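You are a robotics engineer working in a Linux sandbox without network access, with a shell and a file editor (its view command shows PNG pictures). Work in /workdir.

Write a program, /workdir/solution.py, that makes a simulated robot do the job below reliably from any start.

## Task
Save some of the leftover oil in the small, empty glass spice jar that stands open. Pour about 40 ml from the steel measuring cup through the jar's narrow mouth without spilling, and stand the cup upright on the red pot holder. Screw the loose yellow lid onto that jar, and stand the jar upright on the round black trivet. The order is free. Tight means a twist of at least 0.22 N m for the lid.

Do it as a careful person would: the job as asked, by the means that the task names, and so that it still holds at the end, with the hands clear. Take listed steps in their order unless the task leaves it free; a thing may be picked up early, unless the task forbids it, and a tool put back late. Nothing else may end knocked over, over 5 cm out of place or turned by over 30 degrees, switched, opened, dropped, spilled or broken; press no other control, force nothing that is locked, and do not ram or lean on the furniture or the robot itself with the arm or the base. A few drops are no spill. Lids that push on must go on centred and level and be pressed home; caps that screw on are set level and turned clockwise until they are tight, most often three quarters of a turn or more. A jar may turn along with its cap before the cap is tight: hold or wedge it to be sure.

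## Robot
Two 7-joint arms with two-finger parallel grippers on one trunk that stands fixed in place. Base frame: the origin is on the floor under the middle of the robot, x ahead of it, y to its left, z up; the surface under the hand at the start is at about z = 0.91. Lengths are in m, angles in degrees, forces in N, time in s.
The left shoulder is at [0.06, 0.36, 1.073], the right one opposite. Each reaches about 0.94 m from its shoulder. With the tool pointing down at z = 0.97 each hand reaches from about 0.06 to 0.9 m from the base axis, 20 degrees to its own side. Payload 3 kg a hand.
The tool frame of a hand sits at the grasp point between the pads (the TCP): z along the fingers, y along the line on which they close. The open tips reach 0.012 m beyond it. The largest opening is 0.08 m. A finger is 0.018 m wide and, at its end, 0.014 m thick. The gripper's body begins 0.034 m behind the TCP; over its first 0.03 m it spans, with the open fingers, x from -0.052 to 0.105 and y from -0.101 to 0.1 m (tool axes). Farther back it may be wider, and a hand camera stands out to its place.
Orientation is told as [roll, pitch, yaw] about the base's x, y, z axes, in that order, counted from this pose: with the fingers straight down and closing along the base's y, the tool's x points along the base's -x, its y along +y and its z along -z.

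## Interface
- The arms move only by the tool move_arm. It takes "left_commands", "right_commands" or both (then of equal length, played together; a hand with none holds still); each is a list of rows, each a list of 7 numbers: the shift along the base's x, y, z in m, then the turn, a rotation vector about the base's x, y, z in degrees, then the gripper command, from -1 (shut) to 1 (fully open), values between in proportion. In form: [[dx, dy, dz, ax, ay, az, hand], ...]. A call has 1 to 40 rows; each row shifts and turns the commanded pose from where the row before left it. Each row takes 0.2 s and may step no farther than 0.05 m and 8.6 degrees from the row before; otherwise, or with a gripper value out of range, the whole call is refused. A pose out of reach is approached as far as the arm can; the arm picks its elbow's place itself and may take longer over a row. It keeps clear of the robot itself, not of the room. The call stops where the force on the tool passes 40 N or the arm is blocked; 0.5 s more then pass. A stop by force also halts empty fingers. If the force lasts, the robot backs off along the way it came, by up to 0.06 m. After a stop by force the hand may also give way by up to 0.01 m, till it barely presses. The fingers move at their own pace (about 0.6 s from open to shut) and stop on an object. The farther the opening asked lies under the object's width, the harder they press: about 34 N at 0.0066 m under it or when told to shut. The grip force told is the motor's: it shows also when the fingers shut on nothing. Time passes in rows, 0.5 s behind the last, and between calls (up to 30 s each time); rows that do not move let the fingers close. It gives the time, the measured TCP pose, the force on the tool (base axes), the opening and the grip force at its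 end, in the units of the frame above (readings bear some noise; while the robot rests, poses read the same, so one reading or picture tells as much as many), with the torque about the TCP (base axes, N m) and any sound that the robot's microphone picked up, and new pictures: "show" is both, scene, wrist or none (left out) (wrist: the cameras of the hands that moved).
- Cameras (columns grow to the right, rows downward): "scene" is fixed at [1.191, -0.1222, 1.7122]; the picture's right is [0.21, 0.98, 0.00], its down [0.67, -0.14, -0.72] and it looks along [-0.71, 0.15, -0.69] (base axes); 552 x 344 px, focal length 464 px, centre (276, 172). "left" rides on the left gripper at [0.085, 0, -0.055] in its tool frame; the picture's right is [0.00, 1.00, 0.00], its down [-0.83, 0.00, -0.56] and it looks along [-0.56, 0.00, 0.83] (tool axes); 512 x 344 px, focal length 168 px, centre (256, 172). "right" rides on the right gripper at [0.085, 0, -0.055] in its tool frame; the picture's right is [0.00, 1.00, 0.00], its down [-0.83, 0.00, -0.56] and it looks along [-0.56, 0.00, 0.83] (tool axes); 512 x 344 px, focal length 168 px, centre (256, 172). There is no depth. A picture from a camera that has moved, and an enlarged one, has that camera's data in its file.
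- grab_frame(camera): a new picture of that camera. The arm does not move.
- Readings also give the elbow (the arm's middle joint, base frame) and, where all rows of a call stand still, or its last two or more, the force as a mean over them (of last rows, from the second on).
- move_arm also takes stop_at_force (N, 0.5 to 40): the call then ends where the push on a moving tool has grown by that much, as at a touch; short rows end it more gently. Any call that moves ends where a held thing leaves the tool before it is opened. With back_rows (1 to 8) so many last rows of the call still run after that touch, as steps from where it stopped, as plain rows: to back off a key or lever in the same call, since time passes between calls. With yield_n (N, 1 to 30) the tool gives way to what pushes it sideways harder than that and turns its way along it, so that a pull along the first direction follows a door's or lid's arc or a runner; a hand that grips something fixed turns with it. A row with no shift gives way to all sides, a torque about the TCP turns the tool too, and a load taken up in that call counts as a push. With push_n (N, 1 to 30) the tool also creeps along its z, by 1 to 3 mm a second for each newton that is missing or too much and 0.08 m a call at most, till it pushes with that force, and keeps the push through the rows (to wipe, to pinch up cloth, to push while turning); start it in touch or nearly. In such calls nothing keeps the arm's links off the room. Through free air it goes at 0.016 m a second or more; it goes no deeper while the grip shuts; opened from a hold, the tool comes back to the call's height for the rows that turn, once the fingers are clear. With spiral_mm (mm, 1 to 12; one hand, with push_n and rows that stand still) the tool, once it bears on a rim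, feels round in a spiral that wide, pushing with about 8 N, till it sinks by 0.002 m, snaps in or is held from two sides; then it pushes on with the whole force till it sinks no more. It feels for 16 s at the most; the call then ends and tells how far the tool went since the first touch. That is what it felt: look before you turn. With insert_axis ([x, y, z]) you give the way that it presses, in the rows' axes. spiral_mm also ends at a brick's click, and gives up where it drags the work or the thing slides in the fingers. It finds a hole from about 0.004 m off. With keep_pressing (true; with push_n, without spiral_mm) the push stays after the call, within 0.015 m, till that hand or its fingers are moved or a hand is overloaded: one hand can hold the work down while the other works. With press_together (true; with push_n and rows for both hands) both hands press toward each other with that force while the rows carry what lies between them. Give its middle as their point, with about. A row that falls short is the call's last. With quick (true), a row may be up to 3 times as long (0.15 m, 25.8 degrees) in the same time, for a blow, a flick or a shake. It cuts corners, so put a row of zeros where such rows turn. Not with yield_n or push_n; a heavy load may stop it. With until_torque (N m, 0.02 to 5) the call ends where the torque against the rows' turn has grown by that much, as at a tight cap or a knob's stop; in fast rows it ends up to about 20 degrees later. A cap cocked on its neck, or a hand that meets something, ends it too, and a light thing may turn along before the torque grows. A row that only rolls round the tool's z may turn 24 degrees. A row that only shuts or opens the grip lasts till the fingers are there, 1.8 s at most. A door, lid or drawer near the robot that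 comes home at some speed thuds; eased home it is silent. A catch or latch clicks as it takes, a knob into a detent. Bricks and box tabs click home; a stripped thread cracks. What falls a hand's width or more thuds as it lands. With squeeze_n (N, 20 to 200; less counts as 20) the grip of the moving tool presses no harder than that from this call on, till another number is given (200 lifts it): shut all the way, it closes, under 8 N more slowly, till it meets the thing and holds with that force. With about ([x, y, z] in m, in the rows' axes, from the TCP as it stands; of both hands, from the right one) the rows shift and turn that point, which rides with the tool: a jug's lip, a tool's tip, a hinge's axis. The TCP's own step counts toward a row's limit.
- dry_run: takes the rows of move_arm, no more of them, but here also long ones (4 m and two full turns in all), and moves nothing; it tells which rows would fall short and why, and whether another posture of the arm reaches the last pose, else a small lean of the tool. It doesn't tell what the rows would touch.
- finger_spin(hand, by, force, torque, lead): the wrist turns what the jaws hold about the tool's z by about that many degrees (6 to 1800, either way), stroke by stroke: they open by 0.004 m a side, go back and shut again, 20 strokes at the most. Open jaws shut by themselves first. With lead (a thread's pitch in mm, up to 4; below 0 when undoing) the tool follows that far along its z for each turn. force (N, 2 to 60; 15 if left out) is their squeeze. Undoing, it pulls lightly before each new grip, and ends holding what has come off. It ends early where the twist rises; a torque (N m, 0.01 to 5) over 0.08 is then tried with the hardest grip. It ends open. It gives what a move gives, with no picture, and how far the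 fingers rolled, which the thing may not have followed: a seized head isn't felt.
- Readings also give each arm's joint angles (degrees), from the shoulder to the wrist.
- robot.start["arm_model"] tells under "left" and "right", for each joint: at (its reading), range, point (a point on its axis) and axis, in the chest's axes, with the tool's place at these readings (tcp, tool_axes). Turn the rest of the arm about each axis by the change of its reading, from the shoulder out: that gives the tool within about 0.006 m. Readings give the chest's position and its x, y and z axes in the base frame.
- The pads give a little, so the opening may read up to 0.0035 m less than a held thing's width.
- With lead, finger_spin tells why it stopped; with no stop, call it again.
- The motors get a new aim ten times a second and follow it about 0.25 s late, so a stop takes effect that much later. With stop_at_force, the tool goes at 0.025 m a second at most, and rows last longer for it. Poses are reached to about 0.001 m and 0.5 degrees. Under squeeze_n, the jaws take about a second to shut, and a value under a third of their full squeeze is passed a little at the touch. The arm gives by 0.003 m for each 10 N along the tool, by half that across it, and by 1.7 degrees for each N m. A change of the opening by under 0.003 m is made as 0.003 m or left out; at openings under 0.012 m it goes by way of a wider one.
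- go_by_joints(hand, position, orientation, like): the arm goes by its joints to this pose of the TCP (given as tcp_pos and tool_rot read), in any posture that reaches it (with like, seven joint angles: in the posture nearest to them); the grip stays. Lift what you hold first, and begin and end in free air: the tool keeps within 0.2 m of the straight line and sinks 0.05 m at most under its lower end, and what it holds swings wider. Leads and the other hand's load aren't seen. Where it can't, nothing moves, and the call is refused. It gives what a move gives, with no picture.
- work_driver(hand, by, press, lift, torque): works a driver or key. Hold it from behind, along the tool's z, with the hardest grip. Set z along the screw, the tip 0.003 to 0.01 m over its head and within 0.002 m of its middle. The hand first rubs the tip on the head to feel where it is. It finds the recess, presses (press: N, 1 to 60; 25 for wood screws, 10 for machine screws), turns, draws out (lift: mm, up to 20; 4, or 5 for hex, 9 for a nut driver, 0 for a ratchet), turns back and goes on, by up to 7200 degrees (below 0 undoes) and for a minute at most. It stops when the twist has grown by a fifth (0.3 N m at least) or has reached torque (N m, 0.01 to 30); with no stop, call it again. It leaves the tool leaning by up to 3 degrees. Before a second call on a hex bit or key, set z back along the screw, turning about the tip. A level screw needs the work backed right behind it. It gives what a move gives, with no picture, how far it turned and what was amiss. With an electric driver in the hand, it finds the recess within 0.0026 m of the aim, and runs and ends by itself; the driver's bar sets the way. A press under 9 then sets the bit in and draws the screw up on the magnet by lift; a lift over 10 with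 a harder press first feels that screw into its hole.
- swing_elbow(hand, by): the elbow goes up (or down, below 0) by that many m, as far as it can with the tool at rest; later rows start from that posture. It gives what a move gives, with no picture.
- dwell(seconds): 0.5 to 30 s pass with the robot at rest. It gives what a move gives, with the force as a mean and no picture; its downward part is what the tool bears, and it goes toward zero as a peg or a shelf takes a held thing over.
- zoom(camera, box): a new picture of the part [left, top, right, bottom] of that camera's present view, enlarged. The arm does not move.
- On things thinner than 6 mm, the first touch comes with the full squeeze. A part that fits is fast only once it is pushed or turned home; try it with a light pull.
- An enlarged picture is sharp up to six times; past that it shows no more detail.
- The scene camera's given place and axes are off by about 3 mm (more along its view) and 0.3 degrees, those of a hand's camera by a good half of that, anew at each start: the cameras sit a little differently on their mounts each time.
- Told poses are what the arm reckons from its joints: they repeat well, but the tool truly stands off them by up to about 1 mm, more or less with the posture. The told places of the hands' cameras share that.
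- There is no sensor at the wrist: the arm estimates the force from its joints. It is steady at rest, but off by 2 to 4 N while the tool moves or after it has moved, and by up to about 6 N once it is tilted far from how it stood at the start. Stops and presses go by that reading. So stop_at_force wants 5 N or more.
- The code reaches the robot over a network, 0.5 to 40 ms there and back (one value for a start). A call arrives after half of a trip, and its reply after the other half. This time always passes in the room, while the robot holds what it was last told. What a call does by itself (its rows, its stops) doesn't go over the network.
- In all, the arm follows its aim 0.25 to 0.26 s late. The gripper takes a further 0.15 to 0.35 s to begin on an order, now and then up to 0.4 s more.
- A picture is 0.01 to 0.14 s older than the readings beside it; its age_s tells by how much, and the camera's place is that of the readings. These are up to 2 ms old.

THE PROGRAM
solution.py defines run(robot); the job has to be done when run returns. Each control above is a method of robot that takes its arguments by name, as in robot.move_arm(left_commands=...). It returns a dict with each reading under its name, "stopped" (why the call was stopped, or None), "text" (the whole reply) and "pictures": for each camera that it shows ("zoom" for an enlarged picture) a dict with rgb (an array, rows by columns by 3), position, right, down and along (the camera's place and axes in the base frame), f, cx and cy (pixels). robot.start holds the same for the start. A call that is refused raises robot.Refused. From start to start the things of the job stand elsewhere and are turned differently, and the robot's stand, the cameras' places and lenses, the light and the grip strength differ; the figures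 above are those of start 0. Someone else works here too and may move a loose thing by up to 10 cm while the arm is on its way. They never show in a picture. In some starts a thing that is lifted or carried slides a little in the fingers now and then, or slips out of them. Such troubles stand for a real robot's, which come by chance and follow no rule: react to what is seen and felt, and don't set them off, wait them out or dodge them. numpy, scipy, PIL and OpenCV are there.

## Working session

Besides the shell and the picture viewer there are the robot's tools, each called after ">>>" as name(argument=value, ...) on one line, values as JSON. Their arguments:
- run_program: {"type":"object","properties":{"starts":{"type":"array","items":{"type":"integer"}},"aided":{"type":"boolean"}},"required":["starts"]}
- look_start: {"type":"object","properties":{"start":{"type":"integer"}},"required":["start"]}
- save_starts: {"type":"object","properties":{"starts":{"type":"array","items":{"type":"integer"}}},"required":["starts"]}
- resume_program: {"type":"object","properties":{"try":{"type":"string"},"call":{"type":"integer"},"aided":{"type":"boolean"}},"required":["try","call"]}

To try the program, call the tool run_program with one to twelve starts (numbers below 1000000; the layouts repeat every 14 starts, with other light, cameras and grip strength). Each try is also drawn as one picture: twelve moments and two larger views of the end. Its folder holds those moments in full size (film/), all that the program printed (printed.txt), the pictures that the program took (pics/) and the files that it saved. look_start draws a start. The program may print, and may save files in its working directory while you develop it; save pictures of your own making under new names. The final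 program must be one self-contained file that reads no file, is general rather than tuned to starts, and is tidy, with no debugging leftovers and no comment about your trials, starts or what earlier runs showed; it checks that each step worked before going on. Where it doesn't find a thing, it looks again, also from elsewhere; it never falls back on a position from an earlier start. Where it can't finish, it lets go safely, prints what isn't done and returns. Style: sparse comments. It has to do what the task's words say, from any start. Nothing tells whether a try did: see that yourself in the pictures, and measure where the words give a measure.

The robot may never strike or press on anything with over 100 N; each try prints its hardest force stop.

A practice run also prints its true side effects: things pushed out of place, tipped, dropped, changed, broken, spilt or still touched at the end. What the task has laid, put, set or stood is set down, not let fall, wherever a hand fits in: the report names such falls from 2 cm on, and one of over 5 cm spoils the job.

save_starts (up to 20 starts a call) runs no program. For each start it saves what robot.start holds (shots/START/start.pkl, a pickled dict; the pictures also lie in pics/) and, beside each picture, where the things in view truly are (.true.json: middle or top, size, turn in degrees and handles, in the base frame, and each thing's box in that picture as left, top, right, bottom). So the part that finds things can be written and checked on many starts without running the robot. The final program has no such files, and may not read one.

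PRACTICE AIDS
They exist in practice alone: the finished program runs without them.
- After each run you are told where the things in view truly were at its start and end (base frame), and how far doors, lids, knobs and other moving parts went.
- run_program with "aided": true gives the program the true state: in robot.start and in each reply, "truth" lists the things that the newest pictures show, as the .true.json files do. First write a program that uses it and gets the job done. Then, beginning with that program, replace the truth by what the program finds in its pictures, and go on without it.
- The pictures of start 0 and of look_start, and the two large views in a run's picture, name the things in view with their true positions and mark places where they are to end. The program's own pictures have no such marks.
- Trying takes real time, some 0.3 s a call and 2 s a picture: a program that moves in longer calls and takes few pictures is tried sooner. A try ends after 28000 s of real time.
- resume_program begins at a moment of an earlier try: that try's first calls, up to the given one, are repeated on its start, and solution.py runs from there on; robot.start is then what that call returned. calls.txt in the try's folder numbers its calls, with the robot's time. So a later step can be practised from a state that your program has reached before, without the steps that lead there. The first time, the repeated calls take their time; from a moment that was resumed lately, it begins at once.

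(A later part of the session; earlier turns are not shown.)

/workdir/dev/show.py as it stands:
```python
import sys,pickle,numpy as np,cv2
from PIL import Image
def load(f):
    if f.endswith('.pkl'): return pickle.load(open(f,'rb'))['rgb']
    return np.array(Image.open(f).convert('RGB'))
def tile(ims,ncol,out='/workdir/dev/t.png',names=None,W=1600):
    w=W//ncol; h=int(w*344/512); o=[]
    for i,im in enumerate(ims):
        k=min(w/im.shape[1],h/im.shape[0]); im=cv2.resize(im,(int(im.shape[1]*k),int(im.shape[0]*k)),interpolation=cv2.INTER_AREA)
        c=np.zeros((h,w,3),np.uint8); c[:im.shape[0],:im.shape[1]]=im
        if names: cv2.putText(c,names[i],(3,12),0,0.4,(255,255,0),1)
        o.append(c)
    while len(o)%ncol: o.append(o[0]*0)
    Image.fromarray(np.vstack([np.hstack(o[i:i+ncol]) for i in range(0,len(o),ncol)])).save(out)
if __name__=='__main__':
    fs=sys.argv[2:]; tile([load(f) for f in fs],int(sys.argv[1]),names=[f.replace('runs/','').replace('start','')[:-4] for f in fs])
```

>>> run_program(starts=[860011,860012,860013,860014,860025,860026,860017,860018,860019,860021,860023,860024])

```text
start 860011: the program ran to its end; ended at 541 s after 316 calls; force stops 0; side effects: none; picture: runs/067_start860011/film.png
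truly, at the start (base frame, m): measuring cup middle [0.603, -0.022, 0.936], turned -140.0 degrees; paprika jar middle [0.794, 0.037, 0.96], turned -113.0 degrees; pot holder middle [0.63, -0.29, 0.916], turned 90.0 degrees; trivet top [0.729, 0.235, 0.928], turned -14.0 degrees; trivet middle [0.729, 0.235, 0.919], turned -14.0 degrees; lid middle [0.57, 0.12, 0.919], turned 90.0 degrees; lid middle [0.59, -0.43, 1.004], turned 90.0 degrees; oregano jar middle [0.59, -0.43, 0.96], turned 90.0 degrees
truly, at the end (base frame, m): measuring cup middle [0.645, -0.262, 0.947], turned 75.0 degrees; paprika jar middle [0.731, 0.233, 0.978], turned 58.0 degrees; pot holder middle [0.63, -0.29, 0.916], turned 90.0 degrees; trivet top [0.729, 0.235, 0.928], turned -13.0 degrees; lid middle [0.55, -0.75, 1.087], turned 90.0 degrees; pepper mill middle [0.53, -0.65, 1.0], turned 90.0 degrees; lid middle [0.59, -0.43, 1.004], turned 90.0 degrees; salt shaker middle [0.58, -0.57, 0.954], turned 90.0 degrees; oregano jar middle [0.59, -0.43, 0.96], turned 90.0 degrees; hot sauce bottle middle [0.55, -0.75, 1.001], turned 90.0 degrees
truly, parts that move: heat dial turns from 0 (shut) to 180 (open) degrees: 0 at the start, 0 to 0 on the way, 0 at the end; kitchen timer's dial turns from 0 (shut) to 355 (open) degrees: 0 at the start, 0 to 0 on the way, 0 at the end
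The jar holds about 41 ml.
The lid is turned on with about 0.55 N m.
Done.

start 860012: the program ran to its end; ended at 521 s after 287 calls; force stops 0; side effects: none; picture: runs/067_start860012/film.png
truly, at the start (base frame, m): measuring cup middle [0.455, -0.063, 0.936], turned -36.0 degrees; paprika jar middle [0.717, 0.169, 0.96], turned 18.0 degrees; pot holder middle [0.58, -0.29, 0.916], turned 90.0 degrees; trivet top [0.49, 0.274, 0.928], turned -156.0 degrees; trivet middle [0.49, 0.274, 0.919], turned -156.0 degrees; lid middle [0.52, 0.12, 0.919], turned 90.0 degrees
truly, at the end (base frame, m): measuring cup middle [0.596, -0.261, 0.947], turned 75.0 degrees; paprika jar middle [0.494, 0.276, 0.978], turned -161.0 degrees; pot holder middle [0.58, -0.29, 0.916], turned 90.0 degrees; trivet top [0.49, 0.274, 0.928], turned -156.0 degrees; lid middle [0.54, -0.43, 1.004], turned 90.0 degrees; pepper mill middle [0.48, -0.65, 1.0], turned 90.0 degrees; lid middle [0.494, 0.276, 1.022], turned 130.0 degrees; salt shaker middle [0.53, -0.57, 0.954], turned 90.0 degrees; oregano jar middle [0.54, -0.43, 0.96], turned 90.0 degrees; hot sauce bottle middle [0.5, -0.75, 1.001], turned 90.0 degrees
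truly, parts that move: kitchen timer's dial turns from 0 (shut) to 355 (open) degrees: 0 at the start, 0 to 0 on the way, 0 at the end; heat dial turns from 0 (shut) to 180 (open) degrees: 0 at the start, 0 to 0 on the way, 0 at the end
The jar holds about 39 ml.
The lid is turned on with about 0.54 N m.
Done.

start 860013: the program ran to its end; ended at 483 s after 246 calls; force stops 0; side effects: none; picture: runs/067_start860013/film.png
truly, at the start (base frame, m): measuring cup middle [0.551, -0.08, 0.936], turned -68.0 degrees; paprika jar middle [0.699, -0.009, 0.96], turned -30.0 degrees; pot holder middle [0.63, -0.29, 0.916], turned 90.0 degrees; trivet top [0.798, 0.217, 0.928], turned 83.0 degrees; lid middle [0.59, -0.43, 1.004], turned 90.0 degrees; oregano jar middle [0.59, -0.43, 0.96], turned 90.0 degrees; lid middle [0.57, 0.12, 0.919], turned 90.0 degrees; salt shaker middle [0.58, -0.57, 0.954], turned 90.0 degrees; trivet middle [0.798, 0.217, 0.919], turned 83.0 degrees
truly, at the end (base frame, m): measuring cup middle [0.643, -0.263, 0.947], turned 75.0 degrees; paprika jar middle [0.776, 0.217, 0.978], turned 168.0 degrees; pot holder middle [0.63, -0.29, 0.916], turned 90.0 degrees; trivet top [0.798, 0.217, 0.928], turned 83.0 degrees; pepper mill middle [0.53, -0.65, 1.0], turned 90.0 degrees; lid middle [0.59, -0.43, 1.004], turned 90.0 degrees; salt shaker middle [0.58, -0.57, 0.954], turned 90.0 degrees; oregano jar middle [0.59, -0.43, 0.96], turned 90.0 degrees; hot sauce bottle middle [0.55, -0.75, 1.001], turned 90.0 degrees
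truly, parts that move: heat dial turns from 0 (shut) to 180 (open) degrees: 0 at the start, 0 to 0 on the way, 0 at the end; kitchen timer's dial turns from 0 (shut) to 355 (open) degrees: 0 at the start, 0 to 0 on the way, 0 at the end
The jar holds about 39 ml.
The lid is turned on with about 0.58 N m.
Done.

start 860014: the program ran to its end; ended at 438 s after 240 calls; force stops 0; side effects: none; picture: runs/067_start860014/film.png
truly, at the start (base frame, m): measuring cup middle [0.487, -0.132, 0.936], turned 3.0 degrees; paprika jar middle [0.564, 0.04, 0.96], turned -96.0 degrees; pot holder middle [0.58, -0.29, 0.916], turned 90.0 degrees; trivet top [0.623, 0.274, 0.928], turned 152.0 degrees; lid middle [0.52, 0.12, 0.919], turned 90.0 degrees; trivet middle [0.623, 0.274, 0.919], turned 152.0 degrees; lid middle [0.54, -0.43, 1.004], turned 90.0 degrees; oregano jar middle [0.54, -0.43, 0.96], turned 90.0 degrees
truly, at the end (base frame, m): measuring cup middle [0.597, -0.257, 0.947], turned 75.0 degrees; paprika jar middle [0.622, 0.277, 0.978], turned 108.0 degrees; pot holder middle [0.58, -0.29, 0.916], turned 90.0 degrees; trivet top [0.623, 0.274, 0.928], turned 152.0 degrees; lid middle [0.5, -0.75, 1.087], turned 90.0 degrees; lid middle [0.54, -0.43, 1.004], turned 90.0 degrees; pepper mill middle [0.48, -0.65, 1.0], turned 90.0 degrees; salt shaker middle [0.53, -0.57, 0.954], turned 90.0 degrees; oregano jar middle [0.54, -0.43, 0.96], turned 90.0 degrees; hot sauce bottle middle [0.5, -0.75, 1.001], turned 90.0 degrees
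truly, parts that move: heat dial turns from 0 (shut) to 180 (open) degrees: 0 at the start, 0 to 0 on the way, 0 at the end; kitchen timer's dial turns from 0 (shut) to 355 (open) degrees: 0 at the start, 0 to 0 on the way, 0 at the end
The jar holds about 40 ml.
The lid is turned on with about 0.80 N m.
Done.

start 860025: the program ran to its end; ended at 517 s after 286 calls; force stops 0; side effects: none; picture: runs/067_start860025/film.png
truly, at the start (base frame, m): measuring cup middle [0.603, -0.022, 0.936], turned -140.0 degrees; paprika jar middle [0.794, 0.037, 0.96], turned -113.0 degrees; pot holder middle [0.63, -0.29, 0.916], turned 90.0 degrees; trivet top [0.729, 0.235, 0.928], turned -14.0 degrees; lid middle [0.59, -0.43, 1.004], turned 90.0 degrees; oregano jar middle [0.59, -0.43, 0.96], turned 90.0 degrees; lid middle [0.57, 0.12, 0.919], turned 90.0 degrees
truly, at the end (base frame, m): measuring cup middle [0.648, -0.258, 0.947], turned 75.0 degrees; paprika jar middle [0.73, 0.236, 0.978], turned 71.0 degrees; pot holder middle [0.63, -0.29, 0.916], turned 90.0 degrees; pepper mill middle [0.53, -0.65, 1.0], turned 90.0 degrees; lid middle [0.59, -0.43, 1.004], turned 90.0 degrees; salt shaker middle [0.58, -0.57, 0.954], turned 90.0 degrees; oregano jar middle [0.59, -0.43, 0.96], turned 90.0 degrees; hot sauce bottle middle [0.55, -0.75, 1.001], turned 90.0 degrees
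truly, parts that move: heat dial turns from 0 (shut) to 180 (open) degrees: 0 at the start, 0 to 0 on the way, 0 at the end; kitchen timer's dial turns from 0 (shut) to 355 (open) degrees: 0 at the start, 0 to 0 on the way, 0 at the end
The jar holds about 40 ml.
The lid is turned on with about 0.76 N m.
Done.

start 860026: the program ran to its end; ended at 520 s after 280 calls; force stops 0; side effects: none; picture: runs/067_start860026/film.png
truly, at the start (base frame, m): measuring cup middle [0.455, -0.063, 0.936], turned -36.0 degrees; paprika jar middle [0.717, 0.169, 0.96], turned 18.0 degrees; pot holder middle [0.58, -0.29, 0.916], turned 90.0 degrees; trivet top [0.49, 0.274, 0.928], turned -156.0 degrees; trivet middle [0.49, 0.274, 0.919], turned -156.0 degrees; lid middle [0.52, 0.12, 0.919], turned 90.0 degrees
truly, at the end (base frame, m): measuring cup middle [0.596, -0.262, 0.947], turned 75.0 degrees; paprika jar middle [0.488, 0.273, 0.978], turned -152.0 degrees; pot holder middle [0.58, -0.29, 0.916], turned 90.0 degrees; trivet top [0.49, 0.274, 0.928], turned -156.0 degrees; lid middle [0.5, -0.75, 1.087], turned 90.0 degrees; lid middle [0.54, -0.43, 1.004], turned 90.0 degrees; pepper mill middle [0.48, -0.65, 1.0], turned 90.0 degrees; lid middle [0.488, 0.273, 1.022], turned 139.0 degrees; salt shaker middle [0.53, -0.57, 0.954], turned 90.0 degrees; oregano jar middle [0.54, -0.43, 0.96], turned 90.0 degrees; hot sauce bottle middle [0.5, -0.75, 1.001], turned 90.0 degrees
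truly, parts that move: kitchen timer's dial turns from 0 (shut) to 355 (open) degrees: 0 at the start, 0 to 0 on the way, 0 at the end; heat dial turns from 0 (shut) to 180 (open) degrees: 0 at the start, 0 to 0 on the way, 0 at the end
The jar holds about 39 ml.
The lid is turned on with about 0.54 N m.
Done.

start 860017: the program ran to its end; ended at 504 s after 291 calls; force stops 0; side effects: none; picture: runs/067_start860017/film.png
truly, at the start (base frame, m): measuring cup middle [0.659, -0.057, 0.936], turned 105.0 degrees; paprika jar middle [0.768, 0.04, 0.96], turned -100.0 degrees; pot holder middle [0.63, -0.29, 0.916], turned 90.0 degrees; trivet top [0.747, 0.253, 0.928], turned 71.0 degrees; lid middle [0.59, -0.43, 1.004], turned 90.0 degrees; lid middle [0.57, 0.12, 0.919], turned 90.0 degrees; oregano jar middle [0.59, -0.43, 0.96], turned 90.0 degrees
truly, at the end (base frame, m): measuring cup middle [0.645, -0.258, 0.947], turned 75.0 degrees; paprika jar middle [0.744, 0.255, 0.978], turned 76.0 degrees; pot holder middle [0.63, -0.29, 0.916], turned 90.0 degrees; trivet top [0.747, 0.253, 0.928], turned 71.0 degrees; pepper mill middle [0.53, -0.65, 1.0], turned 90.0 degrees; lid middle [0.59, -0.43, 1.004], turned 90.0 degrees; salt shaker middle [0.58, -0.57, 0.954], turned 90.0 degrees; oregano jar middle [0.59, -0.43, 0.96], turned 90.0 degrees; hot sauce bottle middle [0.55, -0.75, 1.001], turned 90.0 degrees
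truly, parts that move: heat dial turns from 0 (shut) to 180 (open) degrees: 0 at the start, 0 to 0 on the way, 0 at the end; kitchen timer's dial turns from 0 (shut) to 355 (open) degrees: 0 at the start, 0 to 0 on the way, 0 at the end
The jar holds about 39 ml.
The lid is turned on with about 0.81 N m.
Done.

start 860018: the program ran to its end; ended at 513 s after 290 calls; force stops 0; side effects: none; picture: runs/067_start860018/film.png
truly, at the start (base frame, m): measuring cup middle [0.74, -0.129, 0.936], turned -126.0 degrees; paprika jar middle [0.787, 0.09, 0.96], turned 97.0 degrees; pot holder middle [0.63, -0.34, 0.916], turned 90.0 degrees; trivet top [0.669, 0.244, 0.928], turned -8.0 degrees; lid middle [0.59, -0.48, 1.004], turned 90.0 degrees; oregano jar middle [0.59, -0.48, 0.96], turned 90.0 degrees; trivet middle [0.669, 0.244, 0.919], turned -8.0 degrees; lid middle [0.57, 0.07, 0.919], turned 90.0 degrees
truly, at the end (base frame, m): measuring cup middle [0.643, -0.309, 0.947], turned 75.0 degrees; paprika jar middle [0.671, 0.244, 0.978], turned -88.0 degrees; pot holder middle [0.63, -0.34, 0.916], turned 90.0 degrees; trivet top [0.669, 0.244, 0.928], turned -8.0 degrees; lid middle [0.59, -0.48, 1.004], turned 90.0 degrees; pepper mill middle [0.53, -0.7, 1.0], turned 90.0 degrees; oregano jar middle [0.59, -0.48, 0.96], turned 90.0 degrees; salt shaker middle [0.58, -0.62, 0.954], turned 90.0 degrees
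truly, parts that move: heat dial turns from 0 (shut) to 180 (open) degrees: 0 at the start, 0 to 0 on the way, 0 at the end; kitchen timer's dial turns from 0 (shut) to 355 (open) degrees: 0 at the start, 0 to 0 on the way, 0 at the end
The jar holds about 41 ml.
The lid is turned on with about 0.79 N m.
Done.

start 860019: the program ran to its end; ended at 457 s after 246 calls; force stops 0; side effects: none; picture: runs/067_start860019/film.png
truly, at the start (base frame, m): measuring cup middle [0.485, -0.022, 0.936], turned -90.0 degrees; paprika jar middle [0.629, 0.002, 0.96], turned 162.0 degrees; pot holder middle [0.63, -0.29, 0.916], turned 90.0 degrees; trivet top [0.786, 0.239, 0.928], turned -107.0 degrees; lid middle [0.59, -0.43, 1.004], turned 90.0 degrees; oregano jar middle [0.59, -0.43, 0.96], turned 90.0 degrees; lid middle [0.57, 0.12, 0.919], turned 90.0 degrees; trivet middle [0.786, 0.239, 0.919], turned -107.0 degrees; salt shaker middle [0.58, -0.57, 0.954], turned 90.0 degrees
truly, at the end (base frame, m): measuring cup middle [0.648, -0.263, 0.947], turned 75.0 degrees; paprika jar middle [0.779, 0.235, 0.978], turned -12.0 degrees; pot holder middle [0.63, -0.29, 0.916], turned 90.0 degrees; trivet top [0.786, 0.239, 0.928], turned -107.0 degrees; pepper mill middle [0.53, -0.65, 1.0], turned 90.0 degrees; lid middle [0.59, -0.43, 1.004], turned 90.0 degrees; salt shaker middle [0.58, -0.57, 0.954], turned 90.0 degrees; oregano jar middle [0.59, -0.43, 0.96], turned 90.0 degrees; hot sauce bottle middle [0.55, -0.75, 1.001], turned 90.0 degrees
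truly, parts that move: heat dial turns from 0 (shut) to 180 (open) degrees: 0 at the start, 0 to 0 on the way, 0 at the end; kitchen timer's dial turns from 0 (shut) to 355 (open) degrees: 0 at the start, 0 to 0 on the way, 0 at the end
The jar holds about 40 ml.
The lid is turned on with about 0.78 N m.
Done.

start 860021: the program ran to its end; ended at 523 s after 296 calls; force stops 0; side effects: none; picture: runs/067_start860021/film.png
truly, at the start (base frame, m): measuring cup middle [0.679, -0.052, 0.936], turned 1.0 degrees; paprika jar middle [0.525, 0.224, 0.96], turned -126.0 degrees; pot holder middle [0.58, -0.29, 0.916], turned 90.0 degrees; trivet top [0.754, 0.271, 0.928], turned 148.0 degrees; lid middle [0.52, 0.12, 0.919], turned 90.0 degrees
truly, at the end (base frame, m): measuring cup middle [0.592, -0.261, 0.947], turned 75.0 degrees; paprika jar middle [0.754, 0.273, 0.978], turned 42.0 degrees; pot holder middle [0.58, -0.29, 0.916], turned 90.0 degrees; lid middle [0.5, -0.75, 1.087], turned 90.0 degrees; lid middle [0.54, -0.43, 1.004], turned 90.0 degrees; pepper mill middle [0.48, -0.65, 1.0], turned 90.0 degrees; salt shaker middle [0.53, -0.57, 0.954], turned 90.0 degrees; oregano jar middle [0.54, -0.43, 0.96], turned 90.0 degrees; hot sauce bottle middle [0.5, -0.75, 1.001], turned 90.0 degrees
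truly, parts that move: heat dial turns from 0 (shut) to 180 (open) degrees: 0 at the start, 0 to 0 on the way, 0 at the end; kitchen timer's dial turns from 0 (shut) to 355 (open) degrees: 0 at the start, 0 to 0 on the way, 0 at the end
The jar holds about 39 ml.
The lid is turned on with about 0.52 N m.
Done.

start 860023: the program ran to its end; ended at 539 s after 318 calls; force stops 0; side effects: none; picture: runs/067_start860023/film.png
truly, at the start (base frame, m): measuring cup middle [0.406, 0.008, 0.936], turned 162.0 degrees; paprika jar middle [0.386, 0.151, 0.96], turned 133.0 degrees; pot holder middle [0.484, -0.213, 0.916], turned -17.0 degrees; trivet top [0.629, 0.232, 0.928], turned -59.0 degrees; trivet middle [0.629, 0.232, 0.919], turned -59.0 degrees; lid middle [0.49, -0.43, 1.004], turned 90.0 degrees; stoneware crock middle [0.95, -0.1, 1.043], turned -19.0 degrees; heat dial middle [0.906, -0.226, 0.978], turned to 0.0 degrees (shut 0.0, open 180.0); oregano jar middle [0.49, -0.43, 0.96], turned 90.0 degrees; lid middle [0.47, 0.12, 0.919], turned 90.0 degrees; slow cooker middle [0.95, -0.1, 0.998], turned -19.0 degrees
truly, at the end (base frame, m): measuring cup middle [0.485, -0.196, 0.947], turned 75.0 degrees; paprika jar middle [0.632, 0.23, 0.978], turned -44.0 degrees; pot holder middle [0.484, -0.213, 0.916], turned -17.0 degrees; trivet top [0.629, 0.232, 0.928], turned -59.0 degrees; lid middle [0.45, -0.75, 1.087], turned 90.0 degrees; lid middle [0.49, -0.43, 1.004], turned 90.0 degrees; pepper mill middle [0.43, -0.65, 1.0], turned 90.0 degrees; salt shaker middle [0.48, -0.57, 0.954], turned 90.0 degrees; oregano jar middle [0.49, -0.43, 0.96], turned 90.0 degrees; hot sauce bottle middle [0.45, -0.75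, 1.001], turned 90.0 degrees
truly, parts that move: heat dial turns from 0 (shut) to 180 (open) degrees: 0 at the start, 0 to 0 on the way, 0 at the end; kitchen timer's dial turns from 0 (shut) to 355 (open) degrees: 0 at the start, 0 to 0 on the way, 0 at the end
The jar holds about 40 ml.
The lid is turned on with about 0.67 N m.
Done.

start 860024: the program ran to its end; ended at 438 s after 243 calls; force stops 0; side effects: none; picture: runs/067_start860024/film.png
truly, at the start (base frame, m): measuring cup middle [0.442, 0.012, 0.936], turned 46.0 degrees; paprika jar middle [0.57, 0.062, 0.96], turned 164.0 degrees; pot holder middle [0.53, -0.24, 0.916], turned 90.0 degrees; trivet top [0.563, 0.347, 0.928], turned -110.0 degrees; lid middle [0.49, -0.38, 1.004], turned 90.0 degrees; trivet middle [0.563, 0.347, 0.919], turned -110.0 degrees; oregano jar middle [0.49, -0.38, 0.96], turned 90.0 degrees; lid middle [0.47, 0.17, 0.919], turned 90.0 degrees
truly, at the end (base frame, m): measuring cup middle [0.547, -0.214, 0.947], turned 75.0 degrees; paprika jar middle [0.567, 0.348, 0.978], turned -13.0 degrees; pot holder middle [0.53, -0.24, 0.916], turned 90.0 degrees; trivet top [0.563, 0.347, 0.928], turned -110.0 degrees; lid middle [0.45, -0.7, 1.087], turned 90.0 degrees; pepper mill middle [0.43, -0.6, 1.0], turned 90.0 degrees; lid middle [0.49, -0.38, 1.004], turned 90.0 degrees; salt shaker middle [0.48, -0.52, 0.954], turned 90.0 degrees; hot sauce bottle middle [0.45, -0.7, 1.001], turned 90.0 degrees; lid middle [0.567, 0.348, 1.022], turned 101.0 degrees; oregano jar middle [0.49, -0.38, 0.96], turned 90.0 degrees
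truly, parts that move: heat dial turns from 0 (shut) to 180 (open) degrees: 0 at the start, 0 to 0 on the way, 0 at the end; kitchen timer's dial turns from 0 (shut) to 355 (open) degrees: 0 at the start, 0 to 0 on the way, 0 at the end
The jar holds about 39 ml.
The lid is turned on with about 0.82 N m.
Done.
```

```bash
cd /workdir && cmp solution.py dev/bak/final_v6.py && echo same; grep -n -i "open(\|pickle\|truth\|debug\|trial\|start [0-9]\|imwrite\|\.save" solution.py; grep -n "^import\|^from" solution.py; grep -c "#" solution.py; python dev/show.py 6 $(python - <<'E'
import glob
for r in sorted(glob.glob('/workdir/runs/067_*')):
    fs=sorted(glob.glob(r+'/pics/*_left.png')); print(fs[-1].replace('/workdir/',''))
E
)
```

```text
same
6:from contextlib import contextmanager, suppress
8:import cv2
9:import numpy as np
10:from scipy.optimize import brentq
11:from scipy.sparse.csgraph import dijkstra
12:from scipy.spatial import KDTree
13:from scipy.spatial.transform import Rotation
20
```

View /workdir/dev/t.png

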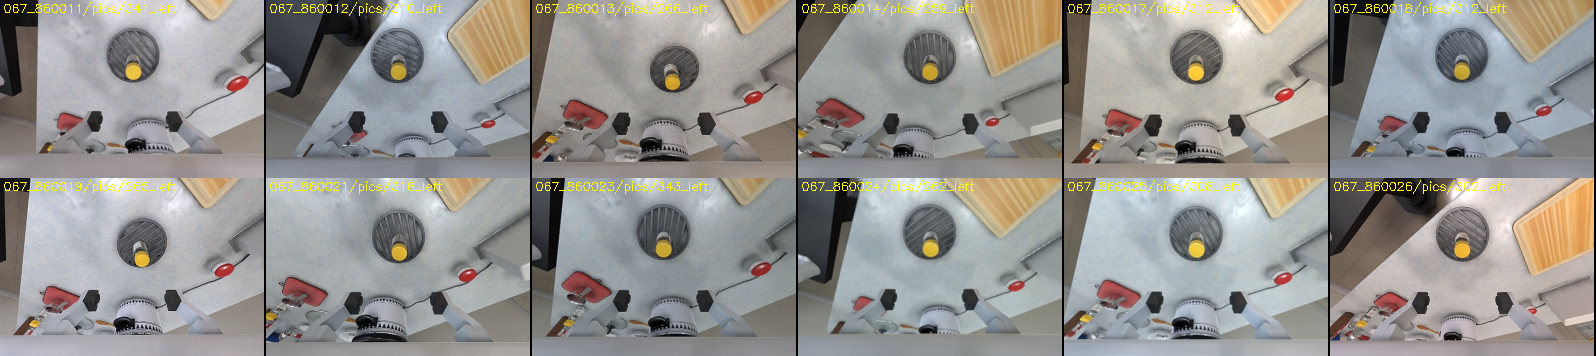

